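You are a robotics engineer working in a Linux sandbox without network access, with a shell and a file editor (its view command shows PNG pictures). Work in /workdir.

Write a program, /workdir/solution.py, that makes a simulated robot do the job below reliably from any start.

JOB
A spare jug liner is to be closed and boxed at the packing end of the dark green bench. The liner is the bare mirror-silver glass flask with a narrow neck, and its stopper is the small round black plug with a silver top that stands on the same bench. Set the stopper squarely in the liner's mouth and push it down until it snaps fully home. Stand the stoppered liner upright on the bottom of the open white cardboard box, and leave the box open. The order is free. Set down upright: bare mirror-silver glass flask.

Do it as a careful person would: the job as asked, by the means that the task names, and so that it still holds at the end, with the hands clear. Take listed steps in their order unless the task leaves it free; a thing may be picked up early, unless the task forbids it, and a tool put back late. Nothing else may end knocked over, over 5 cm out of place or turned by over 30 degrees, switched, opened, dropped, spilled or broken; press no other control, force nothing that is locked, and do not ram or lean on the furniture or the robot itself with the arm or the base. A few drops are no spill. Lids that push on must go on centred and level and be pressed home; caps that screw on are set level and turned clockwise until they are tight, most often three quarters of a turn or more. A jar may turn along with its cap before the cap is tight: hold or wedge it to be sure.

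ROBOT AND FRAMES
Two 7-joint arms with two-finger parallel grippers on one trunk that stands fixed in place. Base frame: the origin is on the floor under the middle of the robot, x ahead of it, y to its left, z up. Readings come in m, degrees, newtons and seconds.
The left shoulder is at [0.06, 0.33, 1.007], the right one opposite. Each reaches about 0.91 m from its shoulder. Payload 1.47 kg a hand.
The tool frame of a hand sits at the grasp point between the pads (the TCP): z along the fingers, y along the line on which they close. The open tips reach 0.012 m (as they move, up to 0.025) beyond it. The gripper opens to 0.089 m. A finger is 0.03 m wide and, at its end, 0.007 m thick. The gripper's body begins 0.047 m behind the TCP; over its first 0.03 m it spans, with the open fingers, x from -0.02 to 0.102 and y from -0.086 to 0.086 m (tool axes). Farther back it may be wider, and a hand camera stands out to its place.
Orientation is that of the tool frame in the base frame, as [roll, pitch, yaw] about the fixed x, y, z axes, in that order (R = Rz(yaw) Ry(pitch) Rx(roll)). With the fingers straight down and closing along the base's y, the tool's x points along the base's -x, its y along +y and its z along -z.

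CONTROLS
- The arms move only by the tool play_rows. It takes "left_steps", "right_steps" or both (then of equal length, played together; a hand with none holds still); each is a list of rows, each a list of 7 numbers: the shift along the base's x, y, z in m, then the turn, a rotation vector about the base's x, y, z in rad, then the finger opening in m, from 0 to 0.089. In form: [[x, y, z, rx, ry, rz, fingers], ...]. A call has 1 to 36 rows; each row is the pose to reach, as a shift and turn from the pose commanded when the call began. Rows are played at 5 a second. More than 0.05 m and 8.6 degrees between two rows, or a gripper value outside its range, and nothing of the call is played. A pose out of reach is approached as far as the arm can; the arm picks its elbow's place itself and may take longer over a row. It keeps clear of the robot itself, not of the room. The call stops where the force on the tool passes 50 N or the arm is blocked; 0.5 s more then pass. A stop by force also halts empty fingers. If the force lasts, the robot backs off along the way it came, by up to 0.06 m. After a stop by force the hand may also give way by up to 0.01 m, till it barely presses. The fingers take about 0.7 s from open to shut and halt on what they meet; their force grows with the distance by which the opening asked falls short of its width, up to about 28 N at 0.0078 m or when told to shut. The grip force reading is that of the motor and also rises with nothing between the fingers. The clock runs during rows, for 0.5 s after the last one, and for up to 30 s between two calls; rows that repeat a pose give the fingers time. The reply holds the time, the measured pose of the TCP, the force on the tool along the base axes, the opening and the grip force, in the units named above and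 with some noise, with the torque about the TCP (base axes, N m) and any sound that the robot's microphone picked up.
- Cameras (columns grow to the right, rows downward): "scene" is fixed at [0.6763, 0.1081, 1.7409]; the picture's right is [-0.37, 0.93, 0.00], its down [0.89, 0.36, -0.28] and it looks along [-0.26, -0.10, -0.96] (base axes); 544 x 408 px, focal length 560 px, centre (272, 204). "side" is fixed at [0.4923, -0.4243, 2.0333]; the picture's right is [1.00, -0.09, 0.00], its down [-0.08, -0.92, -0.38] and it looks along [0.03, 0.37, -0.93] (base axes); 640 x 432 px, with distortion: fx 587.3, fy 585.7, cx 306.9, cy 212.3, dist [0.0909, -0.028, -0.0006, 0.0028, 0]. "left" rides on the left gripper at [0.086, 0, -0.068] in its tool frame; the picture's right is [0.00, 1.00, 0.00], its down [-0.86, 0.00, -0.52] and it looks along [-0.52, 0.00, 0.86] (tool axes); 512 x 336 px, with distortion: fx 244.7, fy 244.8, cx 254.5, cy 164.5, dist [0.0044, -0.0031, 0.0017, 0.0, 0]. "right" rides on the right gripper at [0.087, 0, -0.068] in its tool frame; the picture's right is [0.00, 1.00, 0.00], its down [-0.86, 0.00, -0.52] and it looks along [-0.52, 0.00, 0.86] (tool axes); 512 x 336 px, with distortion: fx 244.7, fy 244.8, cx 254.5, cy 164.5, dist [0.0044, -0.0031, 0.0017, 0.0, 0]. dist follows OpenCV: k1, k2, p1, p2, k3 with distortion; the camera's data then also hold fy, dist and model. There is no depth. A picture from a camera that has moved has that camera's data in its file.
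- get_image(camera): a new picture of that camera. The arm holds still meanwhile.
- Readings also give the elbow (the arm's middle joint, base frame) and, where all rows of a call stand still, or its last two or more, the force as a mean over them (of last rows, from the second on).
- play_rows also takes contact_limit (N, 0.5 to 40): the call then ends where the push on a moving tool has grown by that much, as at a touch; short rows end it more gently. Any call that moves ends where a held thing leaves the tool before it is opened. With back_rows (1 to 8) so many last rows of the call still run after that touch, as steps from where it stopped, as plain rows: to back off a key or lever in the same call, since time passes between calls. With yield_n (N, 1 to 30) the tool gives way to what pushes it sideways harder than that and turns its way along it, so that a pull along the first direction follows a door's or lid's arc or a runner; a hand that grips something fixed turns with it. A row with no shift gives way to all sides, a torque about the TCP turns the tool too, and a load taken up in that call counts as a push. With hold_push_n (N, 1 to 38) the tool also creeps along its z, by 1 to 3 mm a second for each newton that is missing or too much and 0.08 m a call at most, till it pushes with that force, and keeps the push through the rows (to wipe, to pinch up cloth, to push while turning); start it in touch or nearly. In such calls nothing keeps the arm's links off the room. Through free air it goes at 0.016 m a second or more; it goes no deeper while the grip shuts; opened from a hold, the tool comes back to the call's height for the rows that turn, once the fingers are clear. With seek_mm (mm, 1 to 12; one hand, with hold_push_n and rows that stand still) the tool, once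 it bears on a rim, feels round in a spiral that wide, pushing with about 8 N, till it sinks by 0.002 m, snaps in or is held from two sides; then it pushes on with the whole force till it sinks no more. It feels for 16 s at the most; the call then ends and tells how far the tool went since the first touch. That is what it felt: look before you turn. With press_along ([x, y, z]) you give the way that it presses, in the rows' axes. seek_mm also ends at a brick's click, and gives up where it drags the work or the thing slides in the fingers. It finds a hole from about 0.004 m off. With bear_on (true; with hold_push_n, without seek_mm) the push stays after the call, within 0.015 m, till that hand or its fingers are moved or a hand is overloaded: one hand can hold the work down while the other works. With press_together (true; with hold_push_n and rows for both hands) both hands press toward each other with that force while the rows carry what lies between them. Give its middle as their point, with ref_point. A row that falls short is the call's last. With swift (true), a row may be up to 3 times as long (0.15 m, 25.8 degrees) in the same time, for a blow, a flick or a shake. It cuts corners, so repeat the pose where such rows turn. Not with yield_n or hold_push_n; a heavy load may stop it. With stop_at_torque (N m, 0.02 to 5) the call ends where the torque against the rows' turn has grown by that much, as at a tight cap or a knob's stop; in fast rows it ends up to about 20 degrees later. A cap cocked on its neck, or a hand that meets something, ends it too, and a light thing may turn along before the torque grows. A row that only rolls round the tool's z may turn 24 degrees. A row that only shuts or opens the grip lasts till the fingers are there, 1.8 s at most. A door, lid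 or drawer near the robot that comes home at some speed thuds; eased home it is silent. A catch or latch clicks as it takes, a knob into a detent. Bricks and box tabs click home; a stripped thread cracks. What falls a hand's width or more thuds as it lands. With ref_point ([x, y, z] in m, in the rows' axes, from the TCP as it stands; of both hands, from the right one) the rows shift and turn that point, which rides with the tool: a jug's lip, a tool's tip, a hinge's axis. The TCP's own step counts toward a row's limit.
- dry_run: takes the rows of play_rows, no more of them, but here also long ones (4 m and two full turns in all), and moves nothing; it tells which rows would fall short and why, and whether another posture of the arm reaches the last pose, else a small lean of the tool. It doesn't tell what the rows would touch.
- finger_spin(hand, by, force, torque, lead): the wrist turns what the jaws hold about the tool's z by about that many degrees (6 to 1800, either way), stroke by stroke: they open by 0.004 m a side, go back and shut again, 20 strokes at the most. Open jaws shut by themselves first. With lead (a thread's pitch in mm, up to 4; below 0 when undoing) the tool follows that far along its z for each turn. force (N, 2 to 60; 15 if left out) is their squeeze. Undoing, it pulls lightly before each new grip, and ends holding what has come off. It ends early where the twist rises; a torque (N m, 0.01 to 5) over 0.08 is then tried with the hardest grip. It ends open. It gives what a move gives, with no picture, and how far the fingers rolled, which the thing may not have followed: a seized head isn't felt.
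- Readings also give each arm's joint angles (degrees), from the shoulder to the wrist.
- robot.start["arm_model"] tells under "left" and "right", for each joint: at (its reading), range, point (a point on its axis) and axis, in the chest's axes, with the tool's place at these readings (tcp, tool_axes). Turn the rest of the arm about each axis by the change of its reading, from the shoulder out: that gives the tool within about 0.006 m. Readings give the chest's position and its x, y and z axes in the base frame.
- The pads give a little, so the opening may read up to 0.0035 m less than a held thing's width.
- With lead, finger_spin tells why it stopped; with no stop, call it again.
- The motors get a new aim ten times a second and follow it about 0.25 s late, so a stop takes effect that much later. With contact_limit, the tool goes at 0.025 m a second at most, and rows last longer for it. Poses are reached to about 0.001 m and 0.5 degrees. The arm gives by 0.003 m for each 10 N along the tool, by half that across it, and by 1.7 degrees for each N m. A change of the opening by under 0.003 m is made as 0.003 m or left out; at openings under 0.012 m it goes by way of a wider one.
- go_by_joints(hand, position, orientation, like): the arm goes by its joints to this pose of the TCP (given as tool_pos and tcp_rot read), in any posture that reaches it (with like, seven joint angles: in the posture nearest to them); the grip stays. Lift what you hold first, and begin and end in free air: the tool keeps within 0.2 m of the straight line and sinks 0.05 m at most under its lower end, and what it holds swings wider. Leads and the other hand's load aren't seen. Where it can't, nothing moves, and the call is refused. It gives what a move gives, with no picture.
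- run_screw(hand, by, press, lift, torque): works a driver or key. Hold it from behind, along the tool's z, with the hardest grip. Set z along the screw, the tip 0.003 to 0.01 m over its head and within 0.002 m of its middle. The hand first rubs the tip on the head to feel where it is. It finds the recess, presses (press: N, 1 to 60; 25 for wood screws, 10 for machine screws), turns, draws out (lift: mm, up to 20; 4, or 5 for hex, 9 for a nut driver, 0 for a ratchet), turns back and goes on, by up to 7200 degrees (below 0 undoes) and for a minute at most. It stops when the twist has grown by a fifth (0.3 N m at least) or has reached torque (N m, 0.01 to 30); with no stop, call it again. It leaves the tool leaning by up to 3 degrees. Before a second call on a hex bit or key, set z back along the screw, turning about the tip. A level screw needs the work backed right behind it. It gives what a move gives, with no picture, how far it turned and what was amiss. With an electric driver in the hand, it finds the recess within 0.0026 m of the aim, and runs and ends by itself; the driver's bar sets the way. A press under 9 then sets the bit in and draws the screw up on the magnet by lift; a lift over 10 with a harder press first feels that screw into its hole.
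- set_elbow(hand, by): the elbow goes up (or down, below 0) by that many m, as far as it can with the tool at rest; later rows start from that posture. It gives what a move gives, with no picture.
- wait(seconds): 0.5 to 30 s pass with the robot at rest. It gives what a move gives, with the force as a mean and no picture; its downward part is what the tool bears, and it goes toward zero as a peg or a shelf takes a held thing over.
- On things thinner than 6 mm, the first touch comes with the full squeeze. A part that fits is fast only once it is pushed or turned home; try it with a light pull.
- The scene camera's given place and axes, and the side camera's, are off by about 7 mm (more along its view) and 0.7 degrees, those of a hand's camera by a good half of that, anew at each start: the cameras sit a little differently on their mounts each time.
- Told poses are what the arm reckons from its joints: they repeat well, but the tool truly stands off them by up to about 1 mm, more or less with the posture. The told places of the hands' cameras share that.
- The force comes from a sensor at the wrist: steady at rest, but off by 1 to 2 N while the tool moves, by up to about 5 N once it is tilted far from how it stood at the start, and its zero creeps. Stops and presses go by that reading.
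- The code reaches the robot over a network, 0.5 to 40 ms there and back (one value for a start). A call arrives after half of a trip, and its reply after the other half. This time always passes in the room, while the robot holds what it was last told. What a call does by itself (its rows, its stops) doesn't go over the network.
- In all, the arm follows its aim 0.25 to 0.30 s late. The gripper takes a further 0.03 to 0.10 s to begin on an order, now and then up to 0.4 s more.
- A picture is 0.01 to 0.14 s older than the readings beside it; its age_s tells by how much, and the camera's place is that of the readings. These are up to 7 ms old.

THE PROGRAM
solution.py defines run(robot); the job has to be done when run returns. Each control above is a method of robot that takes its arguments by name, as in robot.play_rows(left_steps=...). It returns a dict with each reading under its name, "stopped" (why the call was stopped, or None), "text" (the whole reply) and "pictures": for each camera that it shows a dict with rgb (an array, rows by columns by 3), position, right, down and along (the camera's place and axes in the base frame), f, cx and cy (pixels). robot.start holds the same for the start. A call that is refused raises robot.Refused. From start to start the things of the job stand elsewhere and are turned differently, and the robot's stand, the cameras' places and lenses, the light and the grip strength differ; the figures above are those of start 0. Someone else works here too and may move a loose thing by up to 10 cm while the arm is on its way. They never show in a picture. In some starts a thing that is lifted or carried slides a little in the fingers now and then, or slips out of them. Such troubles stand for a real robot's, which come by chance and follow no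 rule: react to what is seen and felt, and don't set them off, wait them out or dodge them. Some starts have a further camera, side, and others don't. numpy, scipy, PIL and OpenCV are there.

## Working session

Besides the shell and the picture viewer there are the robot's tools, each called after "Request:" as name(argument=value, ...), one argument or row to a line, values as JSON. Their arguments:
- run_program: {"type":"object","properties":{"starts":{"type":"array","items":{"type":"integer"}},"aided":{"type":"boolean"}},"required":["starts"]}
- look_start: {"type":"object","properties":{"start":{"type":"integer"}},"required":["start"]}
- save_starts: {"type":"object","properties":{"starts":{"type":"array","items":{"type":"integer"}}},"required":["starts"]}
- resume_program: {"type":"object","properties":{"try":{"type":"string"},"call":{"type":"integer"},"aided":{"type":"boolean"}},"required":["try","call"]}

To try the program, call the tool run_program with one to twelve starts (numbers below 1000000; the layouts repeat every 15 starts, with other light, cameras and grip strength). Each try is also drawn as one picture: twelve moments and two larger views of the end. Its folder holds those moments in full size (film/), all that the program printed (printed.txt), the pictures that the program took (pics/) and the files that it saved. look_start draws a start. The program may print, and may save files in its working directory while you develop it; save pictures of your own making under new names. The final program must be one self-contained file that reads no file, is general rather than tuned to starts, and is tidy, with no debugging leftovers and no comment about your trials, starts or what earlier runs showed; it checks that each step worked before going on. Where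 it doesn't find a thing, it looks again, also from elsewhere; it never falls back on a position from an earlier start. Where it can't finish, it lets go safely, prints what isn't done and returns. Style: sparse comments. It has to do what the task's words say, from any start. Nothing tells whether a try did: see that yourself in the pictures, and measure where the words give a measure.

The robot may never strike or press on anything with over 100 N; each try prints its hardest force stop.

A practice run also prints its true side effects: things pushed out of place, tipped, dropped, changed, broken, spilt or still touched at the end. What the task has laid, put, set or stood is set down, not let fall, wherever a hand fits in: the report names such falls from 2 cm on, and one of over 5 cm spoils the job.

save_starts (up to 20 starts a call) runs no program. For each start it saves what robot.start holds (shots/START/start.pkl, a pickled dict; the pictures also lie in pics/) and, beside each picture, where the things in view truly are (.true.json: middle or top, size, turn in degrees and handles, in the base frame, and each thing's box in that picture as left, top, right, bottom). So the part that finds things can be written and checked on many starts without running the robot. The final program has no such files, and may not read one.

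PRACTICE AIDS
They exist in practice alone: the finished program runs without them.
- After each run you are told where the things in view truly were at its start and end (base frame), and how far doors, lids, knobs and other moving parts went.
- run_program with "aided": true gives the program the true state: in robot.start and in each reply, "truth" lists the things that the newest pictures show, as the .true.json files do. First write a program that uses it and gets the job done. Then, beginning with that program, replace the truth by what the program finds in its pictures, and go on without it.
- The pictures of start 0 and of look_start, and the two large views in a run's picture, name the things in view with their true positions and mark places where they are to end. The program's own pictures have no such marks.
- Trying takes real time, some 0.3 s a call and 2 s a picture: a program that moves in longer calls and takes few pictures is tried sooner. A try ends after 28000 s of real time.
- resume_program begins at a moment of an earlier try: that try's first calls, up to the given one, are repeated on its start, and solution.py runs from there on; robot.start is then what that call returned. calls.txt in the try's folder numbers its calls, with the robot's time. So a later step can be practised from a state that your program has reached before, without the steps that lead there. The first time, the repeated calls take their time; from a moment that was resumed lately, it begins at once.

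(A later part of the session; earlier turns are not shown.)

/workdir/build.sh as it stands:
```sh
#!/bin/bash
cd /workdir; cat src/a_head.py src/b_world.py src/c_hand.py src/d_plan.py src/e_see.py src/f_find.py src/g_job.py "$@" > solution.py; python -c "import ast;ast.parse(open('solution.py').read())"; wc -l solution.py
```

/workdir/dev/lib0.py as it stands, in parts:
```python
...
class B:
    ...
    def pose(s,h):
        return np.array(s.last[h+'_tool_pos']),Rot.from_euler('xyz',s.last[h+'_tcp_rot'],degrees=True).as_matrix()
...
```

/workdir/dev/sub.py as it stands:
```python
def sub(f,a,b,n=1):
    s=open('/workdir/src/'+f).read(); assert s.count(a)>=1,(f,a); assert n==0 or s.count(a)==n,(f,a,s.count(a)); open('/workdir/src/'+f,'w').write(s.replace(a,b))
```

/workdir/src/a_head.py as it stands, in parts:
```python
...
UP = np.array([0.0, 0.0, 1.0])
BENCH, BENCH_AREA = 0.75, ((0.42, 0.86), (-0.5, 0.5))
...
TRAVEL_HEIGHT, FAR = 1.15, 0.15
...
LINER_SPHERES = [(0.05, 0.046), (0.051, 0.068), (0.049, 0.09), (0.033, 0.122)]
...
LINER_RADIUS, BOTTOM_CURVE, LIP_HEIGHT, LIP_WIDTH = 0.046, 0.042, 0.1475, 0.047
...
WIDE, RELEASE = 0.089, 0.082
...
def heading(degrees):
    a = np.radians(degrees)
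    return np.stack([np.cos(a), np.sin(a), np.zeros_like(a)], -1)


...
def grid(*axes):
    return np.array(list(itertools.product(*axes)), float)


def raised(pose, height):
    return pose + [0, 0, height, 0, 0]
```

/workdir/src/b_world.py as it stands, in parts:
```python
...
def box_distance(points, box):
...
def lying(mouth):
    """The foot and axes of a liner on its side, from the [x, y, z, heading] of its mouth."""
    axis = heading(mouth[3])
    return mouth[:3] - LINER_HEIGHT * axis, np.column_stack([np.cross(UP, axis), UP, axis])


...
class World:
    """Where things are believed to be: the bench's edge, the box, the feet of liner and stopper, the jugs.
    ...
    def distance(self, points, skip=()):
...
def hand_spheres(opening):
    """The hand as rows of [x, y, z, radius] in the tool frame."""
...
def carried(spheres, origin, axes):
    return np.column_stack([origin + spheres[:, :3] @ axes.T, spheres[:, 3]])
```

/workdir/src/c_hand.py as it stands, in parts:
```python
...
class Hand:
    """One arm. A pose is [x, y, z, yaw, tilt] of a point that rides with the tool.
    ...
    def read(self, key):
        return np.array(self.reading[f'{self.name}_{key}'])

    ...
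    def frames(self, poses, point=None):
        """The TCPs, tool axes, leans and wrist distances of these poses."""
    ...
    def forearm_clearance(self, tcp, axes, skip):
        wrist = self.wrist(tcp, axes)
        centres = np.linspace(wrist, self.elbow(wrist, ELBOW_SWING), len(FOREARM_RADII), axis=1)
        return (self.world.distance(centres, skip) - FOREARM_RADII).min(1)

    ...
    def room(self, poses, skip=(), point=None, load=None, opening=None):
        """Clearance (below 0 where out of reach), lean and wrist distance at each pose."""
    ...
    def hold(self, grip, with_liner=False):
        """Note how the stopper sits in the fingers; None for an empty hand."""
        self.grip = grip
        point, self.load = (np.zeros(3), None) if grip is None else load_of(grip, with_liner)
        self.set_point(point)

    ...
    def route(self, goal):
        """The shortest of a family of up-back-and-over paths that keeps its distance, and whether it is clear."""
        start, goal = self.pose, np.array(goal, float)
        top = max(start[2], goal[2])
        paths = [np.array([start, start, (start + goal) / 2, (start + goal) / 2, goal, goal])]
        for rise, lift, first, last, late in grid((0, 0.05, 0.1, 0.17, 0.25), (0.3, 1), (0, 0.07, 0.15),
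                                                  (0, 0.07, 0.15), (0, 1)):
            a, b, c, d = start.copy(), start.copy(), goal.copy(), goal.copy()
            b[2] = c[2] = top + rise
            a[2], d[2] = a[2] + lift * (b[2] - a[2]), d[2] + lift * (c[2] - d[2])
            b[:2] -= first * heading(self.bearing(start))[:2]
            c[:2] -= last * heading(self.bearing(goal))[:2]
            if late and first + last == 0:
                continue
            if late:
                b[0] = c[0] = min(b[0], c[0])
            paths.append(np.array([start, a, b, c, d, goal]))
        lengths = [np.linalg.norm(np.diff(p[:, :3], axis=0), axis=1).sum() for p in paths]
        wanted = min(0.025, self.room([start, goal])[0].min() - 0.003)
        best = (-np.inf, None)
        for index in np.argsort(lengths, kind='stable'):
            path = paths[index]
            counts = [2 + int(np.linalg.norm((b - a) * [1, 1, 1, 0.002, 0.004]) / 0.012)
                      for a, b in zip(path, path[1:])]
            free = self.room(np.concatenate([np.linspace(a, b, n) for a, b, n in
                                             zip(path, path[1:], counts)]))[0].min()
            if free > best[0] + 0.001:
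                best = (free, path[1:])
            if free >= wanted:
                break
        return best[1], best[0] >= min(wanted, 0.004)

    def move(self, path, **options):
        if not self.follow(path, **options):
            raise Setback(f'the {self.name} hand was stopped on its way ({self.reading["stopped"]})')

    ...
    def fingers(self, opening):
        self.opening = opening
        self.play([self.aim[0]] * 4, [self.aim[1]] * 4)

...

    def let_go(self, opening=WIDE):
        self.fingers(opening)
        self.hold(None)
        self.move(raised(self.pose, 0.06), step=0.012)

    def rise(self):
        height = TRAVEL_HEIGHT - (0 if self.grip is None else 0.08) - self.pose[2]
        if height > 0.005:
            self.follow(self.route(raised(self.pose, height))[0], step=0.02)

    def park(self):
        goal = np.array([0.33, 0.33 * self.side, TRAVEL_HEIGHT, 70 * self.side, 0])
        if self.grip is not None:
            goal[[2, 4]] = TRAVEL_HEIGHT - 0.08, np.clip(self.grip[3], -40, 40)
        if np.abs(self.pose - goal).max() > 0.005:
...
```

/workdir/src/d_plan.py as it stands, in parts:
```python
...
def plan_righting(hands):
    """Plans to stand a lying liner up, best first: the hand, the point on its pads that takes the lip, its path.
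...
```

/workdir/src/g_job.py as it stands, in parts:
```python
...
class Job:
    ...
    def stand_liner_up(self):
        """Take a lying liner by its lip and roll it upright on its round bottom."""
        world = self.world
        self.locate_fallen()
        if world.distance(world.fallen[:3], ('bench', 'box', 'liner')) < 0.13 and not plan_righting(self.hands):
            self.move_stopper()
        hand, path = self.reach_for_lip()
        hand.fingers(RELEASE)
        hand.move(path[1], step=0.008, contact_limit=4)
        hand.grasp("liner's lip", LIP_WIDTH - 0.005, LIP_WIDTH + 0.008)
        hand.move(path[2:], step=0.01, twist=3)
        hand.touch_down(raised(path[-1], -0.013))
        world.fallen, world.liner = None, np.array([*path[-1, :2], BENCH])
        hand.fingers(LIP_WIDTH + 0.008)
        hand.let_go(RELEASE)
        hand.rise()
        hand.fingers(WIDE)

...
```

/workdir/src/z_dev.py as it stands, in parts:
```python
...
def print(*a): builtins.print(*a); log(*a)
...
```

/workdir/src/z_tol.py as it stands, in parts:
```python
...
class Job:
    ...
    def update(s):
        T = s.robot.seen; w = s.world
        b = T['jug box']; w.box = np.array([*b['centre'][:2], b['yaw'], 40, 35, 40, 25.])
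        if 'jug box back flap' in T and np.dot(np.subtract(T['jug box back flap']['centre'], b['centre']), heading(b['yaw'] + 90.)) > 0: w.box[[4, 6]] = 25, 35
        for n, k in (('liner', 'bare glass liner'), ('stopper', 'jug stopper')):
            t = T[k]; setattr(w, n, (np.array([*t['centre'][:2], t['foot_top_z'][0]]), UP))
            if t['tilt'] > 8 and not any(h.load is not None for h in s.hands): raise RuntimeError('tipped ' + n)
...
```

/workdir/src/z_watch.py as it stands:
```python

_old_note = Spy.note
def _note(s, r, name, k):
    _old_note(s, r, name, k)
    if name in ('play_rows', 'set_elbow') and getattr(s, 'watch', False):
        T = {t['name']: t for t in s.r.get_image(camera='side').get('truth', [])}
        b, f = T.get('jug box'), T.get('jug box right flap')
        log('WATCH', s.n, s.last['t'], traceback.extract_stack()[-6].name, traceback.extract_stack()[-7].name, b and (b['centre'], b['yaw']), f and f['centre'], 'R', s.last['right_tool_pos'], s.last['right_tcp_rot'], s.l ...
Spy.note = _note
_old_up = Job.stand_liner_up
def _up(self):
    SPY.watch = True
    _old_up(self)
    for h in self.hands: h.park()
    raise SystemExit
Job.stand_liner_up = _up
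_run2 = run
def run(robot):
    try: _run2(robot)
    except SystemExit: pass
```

```bash
cd /workdir; d=$(ls -d runs/062_*); grep -E "WATCH|plan_righting|reaches|Setback" $d/log.txt | cut -c1-330 | tail -22
```

```text
WATCH 17 143.7 move go None [0.534, -0.047, 0.993] R [0.3297, -0.3298, 1.1502] [-180.0, 0.1, 110.0] [-0.074, -0.3521, 1.2721] [7.6, -37.3, -4.4, 119.0, -2.8, 98.1, -106.4] [0.2, 0.4, 0.2]
WATCH 18 147.3 move go None [0.534, -0.047, 0.993] R [0.3297, -0.3299, 1.1502] [-180.0, 0.1, 110.0] [-0.074, -0.3521, 1.2721] [7.6, -37.3, -4.4, 119.0, -2.8, 98.1, -106.4] [0.1, 0.1, 0.2]
WATCH 20 151.9 move go None [0.534, -0.047, 0.993] R [0.3297, -0.3299, 1.1502] [-180.0, 0.1, 110.0] [-0.074, -0.3521, 1.2721] [7.6, -37.3, -4.4, 119.0, -2.8, 98.1, -106.4] [0.2, 0.1, 0.1]
WATCH 22 157.3 move go None [0.534, -0.047, 0.993] R [0.3297, -0.3299, 1.1502] [-180.0, 0.1, 110.0] [-0.074, -0.3521, 1.2721] [7.6, -37.3, -4.5, 119.0, -2.8, 98.1, -106.4] [0.2, 0.1, 0.1]
WATCH 24 163.5 move go ([0.606, -0.138, 0.859], 128.0) [0.534, -0.047, 0.993] R [0.3298, -0.3298, 1.1502] [-180.0, 0.1, 110.0] [-0.074, -0.3521, 1.2721] [7.6, -37.2, -4.5, 119.0, -2.8, 98.1, -106.4] [0.2, 0.2, 0.4]
WATCH 26 165.8 move go ([0.606, -0.138, 0.859], 128.0) [0.534, -0.047, 0.993] R [0.3297, -0.3298, 1.1502] [-180.0, 0.1, 110.0] [-0.074, -0.3521, 1.2721] [7.6, -37.2, -4.5, 119.0, -2.8, 98.1, -106.4] [0.1, 0.1, 0.2]
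WATCH 28 169.3 move go ([0.606, -0.138, 0.859], 128.0) [0.534, -0.047, 0.993] R [0.3297, -0.3299, 1.1502] [-180.0, 0.1, 110.0] [-0.074, -0.3521, 1.2721] [7.6, -37.3, -4.5, 119.0, -2.8, 98.1, -106.3] [0.1, 0.1, 0.5]
[29] plan_righting [('left', array([  0.6144,   0.1158,   0.796 ,  63.1716, -30.    ]), array([ 0.6018,  0.1017,  0.9025, 28.1716, 60.    ])), ('left', array([  0.6144,   0.1158,   0.796 ,  63.1716, -15.    ]), array([ 0.6018,  0.1017,  0.9025, 28.1716, 75.    ])), ('left', array([  0.6144,   0.1158,   0.796 , 243.1716,  15.    
WATCH 30 174.2 move go ([0.606, -0.138, 0.859], 128.0) [0.534, -0.047, 0.993] R [0.3297, -0.3299, 1.1502] [-180.0, 0.1, 110.0] [-0.074, -0.3521, 1.2721] [7.6, -37.2, -4.5, 119.0, -2.8, 98.1, -106.3] [0.2, -0.2, 0.1]
WATCH 31 178.6 move go ([0.606, -0.138, 0.859], 128.0) [0.534, -0.047, 0.993] R [0.3297, -0.3299, 1.1502] [-180.0, 0.1, 110.0] [-0.074, -0.3521, 1.2721] [7.6, -37.2, -4.5, 119.0, -2.8, 98.1, -106.3] [0.3, 0.0, 0.3]
[32] reaches (True, 'every row is in reach')
WATCH 33 180.2 stand_liner_up _up ([0.606, -0.138, 0.859], 128.0) [0.534, -0.047, 0.993] R [0.3297, -0.3299, 1.1502] [-180.0, 0.1, 110.0] [-0.074, -0.3521, 1.2721] [7.6, -37.2, -4.5, 119.0, -2.8, 98.1, -106.3] [0.3, 0.0, 0.2]
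WATCH 34 183.0 move stand_liner_up ([0.606, -0.138, 0.859], 128.0) [0.534, -0.047, 0.993] R [0.3297, -0.3298, 1.1502] [-180.0, 0.1, 110.0] [-0.074, -0.3521, 1.2721] [7.6, -37.2, -4.5, 119.0, -2.8, 98.1, -106.3] [0.1, 0.0, 0.3]
WATCH 35 184.8 grasp g ([0.606, -0.138, 0.859], 128.0) [0.534, -0.047, 0.993] R [0.3297, -0.3298, 1.1502] [-180.0, 0.1, 110.0] [-0.074, -0.3521, 1.2721] [7.6, -37.2, -4.5, 119.0, -2.8, 98.1, -106.3] [0.3, -0.1, 0.3]
WATCH 36 192.6 move stand_liner_up ([0.606, -0.138, 0.859], 128.0) [0.534, -0.047, 0.993] R [0.3297, -0.3299, 1.1502] [-180.0, 0.1, 110.0] [-0.074, -0.3521, 1.2721] [7.7, -37.2, -4.5, 119.0, -2.8, 98.1, -106.3] [-0.1, -0.1, 0.2]
WATCH 37 194.0 touch_down g ([0.606, -0.138, 0.859], 128.0) [0.534, -0.047, 0.993] R [0.3297, -0.3298, 1.1502] [-180.0, 0.1, 110.0] [-0.074, -0.3521, 1.2721] [7.7, -37.2, -4.5, 119.0, -2.8, 98.1, -106.3] [0.2, 0.0, 0.1]
WATCH 38 195.6 stand_liner_up _up ([0.606, -0.138, 0.859], 128.0) [0.534, -0.047, 0.993] R [0.3297, -0.3298, 1.1502] [-180.0, 0.1, 110.0] [-0.074, -0.3521, 1.2721] [7.7, -37.2, -4.5, 119.0, -2.8, 98.1, -106.3] [0.2, 0.0, 0.3]
WATCH 39 197.2 let_go stand_liner_up ([0.606, -0.138, 0.859], 128.0) [0.534, -0.047, 0.993] R [0.3297, -0.3298, 1.1502] [-180.0, 0.1, 110.0] [-0.074, -0.3521, 1.2721] [7.7, -37.2, -4.5, 119.0, -2.8, 98.1, -106.3] [0.0, 0.0, 0.1]
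WATCH 40 199.4 move let_go ([0.61, -0.141, 0.862], 127.0) [0.542, -0.051, 0.998] R [0.3297, -0.3298, 1.1502] [-180.0, 0.1, 110.0] [-0.074, -0.3521, 1.2721] [7.7, -37.2, -4.5, 119.0, -2.8, 98.1, -106.3] [0.0, 0.0, 0.1]
WATCH 41 202.2 rise stand_liner_up ([0.615, -0.141, 0.859], 125.0) [0.549, -0.047, 0.994] R [0.3297, -0.3298, 1.1502] [-180.0, 0.1, 110.0] [-0.074, -0.3521, 1.2721] [7.7, -37.2, -4.5, 119.0, -2.8, 98.1, -106.3] [0.1, -0.1, 0.3]
WATCH 42 203.8 stand_liner_up _up ([0.615, -0.141, 0.859], 125.0) [0.549, -0.047, 0.994] R [0.3297, -0.3298, 1.1502] [-180.0, 0.1, 110.0] [-0.074, -0.3521, 1.2721] [7.7, -37.2, -4.5, 119.0, -2.8, 98.1, -106.3] [0.2, 0.0, 0.2]
WATCH 43 207.0 move go None [0.549, -0.047, 0.994] R [0.3299, -0.3298, 1.1502] [-180.0, 0.1, 110.0] [-0.074, -0.3521, 1.2721] [7.7, -37.2, -4.5, 119.0, -2.8, 98.1, -106.3] [0.3, 0.0, 0.1]
```

```bash
cd /workdir; cat > dev/chk105.py <<'E'
import sys,pickle,numpy as np
ns={}
exec(''.join(open(f'src/{n}.py').read() for n in 'a_head b_world c_hand d_plan e_see f_find g_job'.split()),ns)
globals().update(ns)
np.set_printoptions(precision=3,suppress=True,linewidth=200)
class R: start=pickle.load(open('shots/0/start.pkl','rb'))
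w=World(); w.edge=0.5; w.box=np.array([0.606,-0.138,128,40,25,40,35.])
h=Hand(R,'left',w); h.point=np.array([0.006,0,0.016])
for up,back in [(0,0),(0.02,0),(0.04,0),(0.06,0),(0.1,0),(0.15,0),(0.05,0.03),(0.03,0.05),(0,0.06)]:
    p=np.array([0.6018,0.1017,0.9025+up,28.17,60]); p[:3]-=back*heading(28.17)
    tcp,ax,lean,st=h.frames(p)
    sp=hand_spheres(RELEASE); c=carried(sp,tcp[0],ax[0]); d=w.distance(c[:,:3])-c[:,3]
    print(up,back,'hand',d.min().round(3),sp[d.argmin()],'forearm',h.forearm_clearance(tcp,ax,()),lean)
E
python dev/chk105.py; ls runs/062_start105/film
```

```text
0 0 hand 0.024 [ 0.    -0.074 -0.061  0.011] forearm [0.035] [0.]
0.02 0 hand 0.015 [ 0.    -0.074 -0.061  0.011] forearm [0.035] [0.]
0.04 0 hand 0.002 [ 0.    -0.074 -0.061  0.011] forearm [0.035] [0.]
0.06 0 hand -0.011 [ 0.    -0.074 -0.061  0.011] forearm [0.035] [0.]
0.1 0 hand 0.008 [ 0.    -0.061 -0.042  0.013] forearm [0.035] [0.]
0.15 0 hand 0.049 [ 0.009 -0.047 -0.022  0.008] forearm [0.035] [0.]
0.05 0.03 hand -0.001 [ 0.    -0.074 -0.061  0.011] forearm [0.035] [0.]
0.03 0.05 hand 0.015 [ 0.    -0.074 -0.061  0.011] forearm [0.035] [0.]
0 0.06 hand 0.034 [ 0.    -0.074 -0.061  0.011] forearm [0.035] [0.]
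00_0s.png
01_13s.png
02_38s.png
03_55s.png
04_67s.png
05_84s.png
06_110s.png
07_121s.png
08_137s.png
09_157s.png
10_193s.png
11_207s.png
```

```bash
cd /workdir; python - <<'E'
import sys; sys.path.insert(0,'dev')
from sub import sub
sub('c_hand.py','''    def let_go(self, opening=WIDE):
        self.fingers(opening)
        self.hold(None)
        self.move(raised(self.pose, 0.06), step=0.012)
''','''    def let_go(self, opening=WIDE, slants=(0,)):
        """Open the fingers and leave upward, slanting back by whichever of these angles has the most room."""
        self.fingers(opening)
        self.hold(None)
        back = -np.sign(self.pose[4]) * heading(self.pose[3])
        ends = [self.pose + [*(0.06 * (np.cos(a) * UP + np.sin(a) * back)), 0, 0] for a in np.radians(slants)]
        free = [self.room(np.linspace(self.pose, end, 7)[1:], ('liner',), opening=opening)[0].min() for end in ends]
        self.move(ends[np.minimum(free, 0.02).argmax()], step=0.012)
''')
sub('g_job.py','''        hand.let_go(RELEASE)
        hand.rise()
''','''        hand.let_go(RELEASE, (0, 30, 60, 85))
        hand.rise()
''')
E
awk 'length>120' src/[a-g]_*.py; ./build.sh src/z_dev.py src/z_watch.py
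```

```text
1713 solution.py
```

Request:
resume_program(
  try="061_start105",
  call=57,
  aided=true,
)

```text
start 105: the program ran to its end; ended at 208 s after 72 calls; force stops 0; side effects: none; picture: runs/063_start105/film.png
truly, at the start (base frame, m): bare glass liner middle [0.611, 0.119, 0.825], turned -22.0 degrees; gift box top [0.606, -0.138, 0.753], turned 128.0 degrees; jug box right flap middle [0.534, -0.047, 0.993], turned to 40.0 degrees (shut -90.0, open 40.0); jug box back flap middle [0.536, -0.193, 1.002], turned to 25.0 degrees (shut -90.0, open 35.0); jug box front flap middle [0.68, -0.08, 0.998], turned to 35.0 degrees (shut -90.0, open 35.0); jug stopper middle [0.6, 0.24, 0.777], turned -90.0 degrees; jug box left flap middle [0.678, -0.23, 0.993], turned to 40.0 degrees (shut -90.0, open 40.0); jug box middle [0.606, -0.138, 0.859], turned 128.0 degrees; silicone seal ring middle [0.748, 0.381, 0.922], turned -127.0 degrees; vacuum jug middle [0.743, 0.366, 0.852], turned 70.0 degrees; silicone seal ring middle [0.699, 0.528, 0.923], turned 50.0 degrees; vacuum jug's liner middle [0.748, 0.381, 0.844], turned -127.0 degrees
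truly, at the end (base frame, m): bare glass liner middle [0.601, 0.103, 0.825], turned -39.0 degrees; gift box top [0.606, -0.138, 0.753], turned 128.0 degrees; jug box back flap middle [0.536, -0.193, 1.002], turned to 25.0 degrees (shut -90.0, open 35.0); jug box right flap middle [0.535, -0.049, 0.994], turned to 35.4 degrees (shut -90.0, open 40.0); jug box left flap middle [0.678, -0.23, 0.993], turned to 40.0 degrees (shut -90.0, open 40.0); jug stopper middle [0.565, 0.282, 0.777], turned 70.0 degrees
truly, parts that move: jug box right flap turns from -90 (shut) to 40 (open) degrees: 40 at the start, 35.4 to 40 on the way, 35.4 at the end; jug box back flap turns from -90 (shut) to 35 (open) degrees: 25 at the start, 25 to 25 on the way, 25 at the end; jug box front flap turns from -90 (shut) to 35 (open) degrees: 35 at the start, 35 to 35 on the way, 35 at the end; jug box left flap turns from -90 (shut) to 40 (open) degrees: 40 at the start, 40 to 40 on the way, 40 at the end
```

```bash
cd /workdir; d=$(ls -d runs/063_*); grep -E "WATCH" $d/log.txt | sed 's/ R .*//' | tail -8; grep -E "fit \('Box|find_edge" $d/log.txt | cut -c1-200; cat >> dev/chk105.py <<'E'
w.liner=np.array([0.6018,0.1017,BENCH])
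h.point=np.zeros(3)
for sl in (60,85):
    p=np.array([0.6018,0.1017,0.9025,28.17,60]); h.point=np.array([0.006,0,0.016]); t,a=h.frames(p)[:2]; h.point=np.zeros(3)
    p[:3]=t[0]+0.06*(np.cos(np.radians(sl))*UP-np.sin(np.radians(sl))*heading(28.17)); h.pose=p
    path,clear=h.route(raised(p,TRAVEL_HEIGHT-p[2])); print(sl,p,'\n',path,clear)
    c=[p,*path]; fine=np.concatenate([np.linspace(x,y,30) for x,y in zip(c,c[1:])]); fr=h.room(fine)[0]; print(fr.min(),fine[fr.argmin()])
    h.pose=path[-1]; path,clear=h.route([0.33,0.33,TRAVEL_HEIGHT,70,0]); c=[h.pose,*path]; fine=np.concatenate([np.linspace(x,y,30) for x,y in zip(c,c[1:])]); fr=h.room(fine)[0]; print('park',clear,fr.min())
E
python dev/chk105.py | tail -18
```

```text
WATCH 36 192.3 move stand_liner_up ([0.606, -0.138, 0.859], 128.0) [0.534, -0.047, 0.993]
WATCH 37 193.5 touch_down g ([0.606, -0.138, 0.859], 128.0) [0.534, -0.047, 0.993]
WATCH 38 195.1 stand_liner_up _up ([0.606, -0.138, 0.859], 128.0) [0.534, -0.047, 0.993]
WATCH 39 196.7 let_go stand_liner_up ([0.606, -0.138, 0.859], 128.0) [0.534, -0.047, 0.993]
WATCH 40 198.9 move let_go ([0.606, -0.138, 0.859], 128.0) [0.534, -0.047, 0.993]
WATCH 41 203.1 rise stand_liner_up ([0.606, -0.138, 0.859], 128.0) [0.535, -0.049, 0.994]
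WATCH 42 204.7 stand_liner_up _up ([0.606, -0.138, 0.859], 128.0) [0.535, -0.049, 0.994]
WATCH 43 207.9 move go None [0.535, -0.049, 0.994]
[16] fit ('Box', array([  0.6094,  -0.1374, 128.1318,  41.3544,  26.8317,  39.8368,  31.9991]), 0.51)
[16] find_edge 0.508
0.03 0.05 hand 0.015 [ 0.    -0.074 -0.061  0.011] forearm [0.035] [0.]
0 0.06 hand 0.034 [ 0.    -0.074 -0.061  0.011] forearm [0.035] [0.]
60 [ 0.546  0.072  0.946 28.17  60.   ] 
 [[ 0.546  0.072  0.946 28.17  60.   ]
 [ 0.546  0.072  1.048 28.17  60.   ]
 [ 0.546  0.072  1.048 28.17  60.   ]
 [ 0.546  0.072  1.15  28.17  60.   ]
 [ 0.546  0.072  1.15  28.17  60.   ]] False
-0.01240544211145893 [ 0.546  0.072  0.984 28.17  60.   ]
park True 0.03499999999999999
85 [ 0.54   0.068  0.921 28.17  60.   ] 
 [[ 0.54   0.068  1.005 28.17  60.   ]
 [ 0.54   0.068  1.2   28.17  60.   ]
 [ 0.54   0.068  1.2   28.17  60.   ]
 [ 0.54   0.068  1.165 28.17  60.   ]
 [ 0.54   0.068  1.15  28.17  60.   ]] False
-0.01176312949840812 [ 0.54   0.068  0.987 28.17  60.   ]
park True 0.03499999999999999
```

```bash
cd /workdir; python - <<'E'
import sys; sys.path.insert(0,'dev')
from sub import sub
sub('c_hand.py','''        """The shortest of a family of up-back-and-over paths that keeps its distance, and whether it is clear."""
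''','''        """The best of a family of up-back-and-over paths, and whether it is clear."""
''')
sub('c_hand.py','''            paths.append(np.array([start, a, b, c, d, goal]))
        lengths = [np.linalg.norm(np.diff(p[:, :3], axis=0), axis=1).sum() for p in paths]
        wanted = min(0.025, self.room([start, goal])[0].min() - 0.003)
''','''            paths.append(np.array([start, a, b, c, d, goal]))
        return self.clearest(paths)

    def clearest(self, paths):
        """The shortest of these paths that keeps its distance, else the widest; and whether it is clear."""
        lengths = [np.linalg.norm(np.diff(p[:, :3], axis=0), axis=1).sum() for p in paths]
        wanted = min(0.025, self.room(paths[0][[0, -1]])[0].min() - 0.003)
''')
sub('c_hand.py','''    def rise(self):
        height = TRAVEL_HEIGHT - (0 if self.grip is None else 0.08) - self.pose[2]
        if height > 0.005:
            self.follow(self.route(raised(self.pose, height))[0], step=0.02)
''','''    def rise(self):
        """Go up to the height of travel, after a step aside where something is in the way."""
        height = TRAVEL_HEIGHT - (0 if self.grip is None else 0.08) - self.pose[2]
        if height > 0.005:
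            asides = [self.pose + [*(size * heading(self.pose[3] + angle)), 0, 0]
                      for size, angle in [(0, 0), *grid((0.04, 0.08), range(0, 360, 30))]]
            paths = [np.array([self.pose, aside, raised(aside, height)]) for aside in asides]
            self.follow(self.clearest(paths)[0], step=0.02)
''')
E
cat > dev/mc_out.py <<'E'
import sys,pickle,json,glob,numpy as np
from multiprocessing import Pool
ns={}
exec(''.join(open(f'src/{n}.py').read() for n in 'a_head b_world c_hand d_plan e_see f_find g_job'.split()),ns)
globals().update({k:v for k,v in ns.items() if not k.startswith('__')})
np.set_printoptions(precision=3,suppress=True,linewidth=200)
def truth(s):
    T={}
    for f in glob.glob(f'shots/{s}/pics/*.true.json'):
        j=json.load(open(f))
        for t in (j if isinstance(j,list) else j['things']): T.setdefault(t['name'],t)
    return T
def one(a):
    s,seed=a; rng=np.random.default_rng(1000*s+seed); T=truth(s)
    class R: start=pickle.load(open(f'shots/{s}/start.pkl','rb'))
    w=World(); b=T['jug box']; w.box=np.array([*b['centre'][:2],b['yaw'],40,25,40,35.]); st=T['jug stopper']['centre']; w.edge=st[0]-0.095
    L=np.array(T['bare glass liner']['centre'])
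    while True:
        d=rng.uniform(0,360); mid=L+rng.uniform(0.04,0.11)*heading(d); yaw=d+180+rng.normal()*80
        w.fallen=np.array([*(mid+0.075*heading(yaw))[:2],BENCH+LINER_RADIUS,yaw])
        c=carried(np.array([(0,0,h,r) for r,h in LINER_SPHERES]),*lying(w.fallen))
        if (box_distance(c[:,:3],w.box)-c[:,3]).min()>-0.003 and mid[0]>w.edge+0.01: break
    hands=[Hand(R,n,w) for n in ('left','right')]
    for h in hands: h.pose=np.array([0.33,0.33*h.side,TRAVEL_HEIGHT,70*h.side,0.])
    lipbox=float(box_distance(w.fallen[:3],w.box))
    for h,point,path in plan_righting(hands):
        h.point=point
        if h.route(path[0])[1]: break
    else: return s,seed,'noplan',lipbox,w.fallen,w.box[:3]
    w.fallen,w.liner=None,np.array([*path[-1,:2],BENCH])
    h.pose=raised(path[-1],-0.005); t,ax=h.frames(h.pose)[:2]; h.aim=(t[0],ax[0]); mins=[]
    def follow(p,**k):
        c=[h.pose,*np.atleast_2d(p)]; fine=np.concatenate([np.linspace(x,y,25) for x,y in zip(c,c[1:])])
        mins.append(round(float(h.room(fine,('liner',),opening=RELEASE)[0].min()),3))
        if len(mins)>1: mins.append(round(float(h.room(fine,opening=RELEASE)[0].min()),3))
        h.pose=c[-1].copy(); return True
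    h.follow=follow; h.fingers=lambda o:None; h.raise_elbow=lambda:None
    h.let_go(RELEASE,(0,30,60,85)); h.rise()
    try: h.park()
    except Setback: mins.append(-1)
    return s,seed,'ok',lipbox,mins,h.name,path[-1]
if __name__=='__main__':
    with Pool(4) as p: r=p.map(one,[(s,k) for s in range(15) for k in range(int(sys.argv[1]))])
    pickle.dump(r,open('dev/mc_out.pkl','wb'))
    no=[x for x in r if x[2]=='noplan']; ok=[x for x in r if x[2]=='ok']
    print(len(r),'noplan',len(no),np.sort([round(x[3],3) for x in no]))
    bad=[x for x in ok if min(x[4])<0.004]; print('bad exit',len(bad))
    for x in bad[:12]: print(x)
E
nproc; time OMP_NUM_THREADS=1 python dev/mc_out.py 12
```

```text
2
180 noplan 8 [0.012 0.016 0.027 0.031 0.037 0.04  0.054 0.067]
bad exit 29
(0, 0, 'ok', 0.17310815844099478, [-0.011, -0.013, -0.013, 0.035, 0.035], 'left', array([  0.614,   0.121,   0.902, 100.54 ,  20.   ]))
(0, 4, 'ok', 0.10784788797558897, [0.024, 0.035, 0.002, 0.035, 0.035], 'left', array([  0.634,   0.124,   0.902, 292.598, 103.   ]))
(0, 9, 'ok', 0.15293921534328428, [0.024, 0.026, 0.002, 0.035, 0.035], 'left', array([  0.618,   0.115,   0.902,   0.782, 103.   ]))
(0, 10, 'ok', 0.20061141450656111, [-0.006, -0.006, -0.006, 0.035, 0.035], 'left', array([  0.635,   0.111,   0.902, 101.616,  20.   ]))
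(2, 8, 'ok', 0.048134513820339384, [0.024, 0.035, 0.002, 0.035, 0.035], 'left', array([  0.634,   0.014,   0.902, 248.219, 103.   ]))
(3, 0, 'ok', 0.1366976818309656, [0.024, 0.035, 0.002, 0.035, 0.035], 'left', array([  0.576,   0.107,   0.902, 289.992, 103.   ]))
(3, 11, 'ok', 0.17105924875848058, [-0.022, -0.008, -0.008, 0.035, 0.035], 'left', array([  0.561,   0.033,   0.902, 106.561,  20.   ]))
(4, 7, 'ok', 0.1262980832034479, [0.024, 0.035, 0.002, 0.035, 0.035], 'right', array([  0.53 ,   0.002,   0.902, -64.748, 103.   ]))
(4, 11, 'ok', 0.2455295516924323, [0.003, 0.003, 0.003, 0.035, 0.035], 'left', array([ 0.592,  0.032,  0.902, 86.353, 30.   ]))
(5, 2, 'ok', 0.06283735218159549, [0.024, 0.035, 0.002, 0.035, 0.035], 'left', array([  0.539,   0.063,   0.902, 273.946, 103.   ]))
(5, 3, 'ok', 0.0776816573999033, [0.024, 0.035, 0.002, 0.035, 0.035], 'right', array([  0.514,   0.026,   0.902, -33.797, 103.   ]))
(6, 0, 'ok', 0.1757171677776308, [0.002, 0.002, 0.002, 0.035, 0.035], 'right', array([   0.53 ,    0.041,    0.902, -251.51 ,   30.   ]))
real	0m34.598s
user	1m6.294s
sys	0m1.053s
```

```bash
cd /workdir; python - <<'E'
import sys; sys.path.insert(0,'dev')
from sub import sub
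sub('c_hand.py','''        """Open the fingers and leave upward, slanting back by whichever of these angles has the most room."""
        self.fingers(opening)
        self.hold(None)
        back = -np.sign(self.pose[4]) * heading(self.pose[3])
        ends = [self.pose + [*(0.06 * (np.cos(a) * UP + np.sin(a) * back)), 0, 0] for a in np.radians(slants)]
        free = [self.room(np.linspace(self.pose, end, 7)[1:], ('liner',), opening=opening)[0].min() for end in ends]
        self.move(ends[np.minimum(free, 0.02).argmax()], step=0.012)
''','''        """Open the fingers and leave upward, at the first of these slants that has room."""
        self.fingers(opening)
        self.hold(None)
        ends = [self.pose + [*(0.06 * (np.cos(a) * UP + np.sin(a) * heading(self.pose[3]))), 0, 0]
                for a in np.radians(slants)]
        free = [self.room(np.linspace(self.pose, end, 7)[2:], opening=opening)[0].min() for end in ends]
        self.move(ends[np.minimum(free, 0.014).argmax()], step=0.012)
''')
sub('g_job.py','(0, 30, 60, 85)','(0, -30, 30, -60, 60, -85, 85)')
E
sed -i 's/(0,30,60,85)/(0,-30,30,-60,60,-85,85)/' dev/mc_out.py
python - <<'E'
import re
s=open('/workdir/dev/mc_out.py').read()
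s=s.replace("        if len(mins)>1: mins.append(round(float(h.room(fine,opening=RELEASE)[0].min()),3))","        f=h.room(fine,opening=RELEASE)[0]; mins.append(round(float(f.min() if len(mins)>1 or f.min()<f[0]-0.002 else 0.099),3))")
open('/workdir/dev/mc_out.py','w').write(s)
E
OMP_NUM_THREADS=1 python dev/mc_out.py 24
```

```text
360 noplan 18 [0.012 0.016 0.027 0.028 0.028 0.031 0.035 0.037 0.037 0.04  0.046 0.053 0.054 0.059 0.064 0.067 0.078 0.086]
bad exit 2
(4, 7, 'ok', 0.1262980832034479, [0.024, 0.099, 0.035, 0.002, 0.035, 0.035], 'right', array([  0.53 ,   0.002,   0.902, -64.748, 103.   ]))
(7, 8, 'ok', 0.07353711755264337, [0.035, 0.099, -0.1, -0.1, -0.1, -0.1], 'left', array([  0.61 ,  -0.08 ,   0.902, 241.231,  90.   ]))
```

```bash
cd /workdir; python - <<'E'
import sys; sys.path.insert(0,'dev')
from sub import sub
sub('c_hand.py','''        wanted = min(0.025, self.room(paths[0][[0, -1]])[0].min() - 0.003)
''','''        at_ends = self.room([self.pose, *np.unique([p[-1] for p in paths], axis=0)])[0]
        wanted = min(0.025, at_ends[0] - 0.003, at_ends[1:].max() - 0.003)
''')
s=open('/workdir/dev/mc_out.py').read()
s=s.replace("else: return s,seed,'noplan',lipbox,w.fallen,w.box[:3]","else: return s,seed,'noplan',lipbox,w.fallen,w.box[:3],len(plan_righting(hands)),round(w.edge,3)")
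s=s.replace("    bad=[","    for x in sorted(no,key=lambda x:x[3]): print(x[0],x[1],round(x[3],3),*x[4:])\n    bad=[")
open('/workdir/dev/mc_out.py','w').write(s)
E
OMP_NUM_THREADS=1 python dev/mc_out.py 24
```

```text
360 noplan 18 [0.012 0.016 0.027 0.028 0.028 0.031 0.035 0.037 0.037 0.04  0.046 0.053 0.054 0.059 0.064 0.067 0.078 0.086]
9 9 0.012 [  0.581  -0.094   0.796 299.579] [  0.675  -0.176 -72.   ] 0 0.505
7 1 0.016 [  0.602  -0.224   0.796 616.074] [  0.597  -0.315 -14.   ] 0 0.505
13 8 0.027 [  0.629  -0.172   0.796 333.693] [   0.598   -0.309 -133.   ] 0 0.455
0 13 0.028 [  0.611   0.009   0.796 567.972] [  0.606  -0.138 128.   ] 0 0.505
5 19 0.028 [  0.541  -0.088   0.796 332.486] [  0.549  -0.223 -61.   ] 0 0.455
12 9 0.031 [  0.577  -0.077   0.796 311.729] [  0.617  -0.202 161.   ] 0 0.505
5 17 0.035 [  0.582  -0.073   0.796 250.499] [  0.549  -0.223 -61.   ] 0 0.455
3 8 0.037 [  0.677  -0.099   0.796 309.916] [  0.596  -0.22  -74.   ] 0 0.505
5 20 0.037 [  0.488  -0.107   0.796 285.011] [  0.549  -0.223 -61.   ] 0 0.455
4 2 0.04 [  0.52   -0.104   0.796 297.168] [  0.538  -0.24  -70.   ] 0 0.455
6 12 0.046 [  0.526  -0.103   0.796 575.718] [  0.619  -0.216 -67.   ] 0 0.455
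9 21 0.053 [  0.578  -0.053   0.796 556.121] [  0.675  -0.176 -72.   ] 0 0.505
12 7 0.054 [  0.629  -0.07    0.796 343.159] [  0.617  -0.202 161.   ] 0 0.505
9 13 0.059 [  0.662  -0.02    0.796 371.004] [  0.675  -0.176 -72.   ] 0 0.505
0 21 0.064 [  0.683  -0.012   0.796 318.296] [  0.606  -0.138 128.   ] 0 0.505
6 7 0.067 [  0.707  -0.065   0.796 678.572] [  0.619  -0.216 -67.   ] 0 0.455
6 15 0.078 [  0.724  -0.072   0.796 321.247] [  0.619  -0.216 -67.   ] 0 0.455
5 14 0.086 [  0.648  -0.072   0.796 689.665] [  0.549  -0.223 -61.   ] 1 0.455
bad exit 1
(4, 7, 'ok', 0.1262980832034479, [0.024, 0.099, 0.035, 0.002, 0.035, 0.035], 'right', array([  0.53 ,   0.002,   0.902, -64.748, 103.   ]))
```

```bash
cd /workdir; awk 'length>120' src/[a-g]_*.py; ./build.sh src/z_dev.py src/z_watch.py
```

```text
1722 solution.py
```

Request:
resume_program(
  try="061_start105",
  call=57,
  aided=true,
)

```text
start 105: the program ran to its end; ended at 210 s after 72 calls; force stops 0; side effects: none; picture: runs/064_start105/film.png
truly, at the start (base frame, m): bare glass liner middle [0.611, 0.119, 0.825], turned -22.0 degrees; gift box top [0.606, -0.138, 0.753], turned 128.0 degrees; jug box right flap middle [0.534, -0.047, 0.993], turned to 40.0 degrees (shut -90.0, open 40.0); jug box back flap middle [0.536, -0.193, 1.002], turned to 25.0 degrees (shut -90.0, open 35.0); jug box front flap middle [0.68, -0.08, 0.998], turned to 35.0 degrees (shut -90.0, open 35.0); jug stopper middle [0.6, 0.24, 0.777], turned -90.0 degrees; jug box left flap middle [0.678, -0.23, 0.993], turned to 40.0 degrees (shut -90.0, open 40.0); jug box middle [0.606, -0.138, 0.859], turned 128.0 degrees; silicone seal ring middle [0.748, 0.381, 0.922], turned -127.0 degrees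; vacuum jug middle [0.743, 0.366, 0.852], turned 70.0 degrees; silicone seal ring middle [0.699, 0.528, 0.923], turned 50.0 degrees; vacuum jug's liner middle [0.748, 0.381, 0.844], turned -127.0 degrees
truly, at the end (base frame, m): bare glass liner middle [0.606, 0.106, 0.825], turned -39.0 degrees; gift box top [0.606, -0.138, 0.753], turned 128.0 degrees; jug box back flap middle [0.536, -0.193, 1.002], turned to 25.0 degrees (shut -90.0, open 35.0); jug box right flap middle [0.534, -0.047, 0.993], turned to 40.0 degrees (shut -90.0, open 40.0); jug box left flap middle [0.678, -0.23, 0.993], turned to 40.0 degrees (shut -90.0, open 40.0); jug stopper middle [0.565, 0.282, 0.777], turned 70.0 degrees
truly, parts that move: jug box right flap turns from -90 (shut) to 40 (open) degrees: 40 at the start, 40 to 40 on the way, 40 at the end; jug box back flap turns from -90 (shut) to 35 (open) degrees: 25 at the start, 25 to 25 on the way, 25 at the end; jug box front flap turns from -90 (shut) to 35 (open) degrees: 35 at the start, 35 to 35 on the way, 35 at the end; jug box left flap turns from -90 (shut) to 40 (open) degrees: 40 at the start, 40 to 40 on the way, 40 at the end
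```

```bash
cd /workdir; cat > src/z_noside.py <<'E'

_run3 = run
class NoSide:
    def __init__(s, r):
        s.r, s.Refused = r, r.Refused
        s.start = {**r.start, 'pictures': {k: v for k, v in r.start['pictures'].items() if k != 'side'}}
    def __getattr__(s, name):
        def f(**k):
            assert k.get('camera') != 'side'
            return getattr(s.r, name)(**k)
        return f
def run(robot):
    _run3(NoSide(robot))
E
./build.sh src/z_dev.py src/z_noside.py; cp -r src old/src_ctx7b
```

```text
1715 solution.py
```

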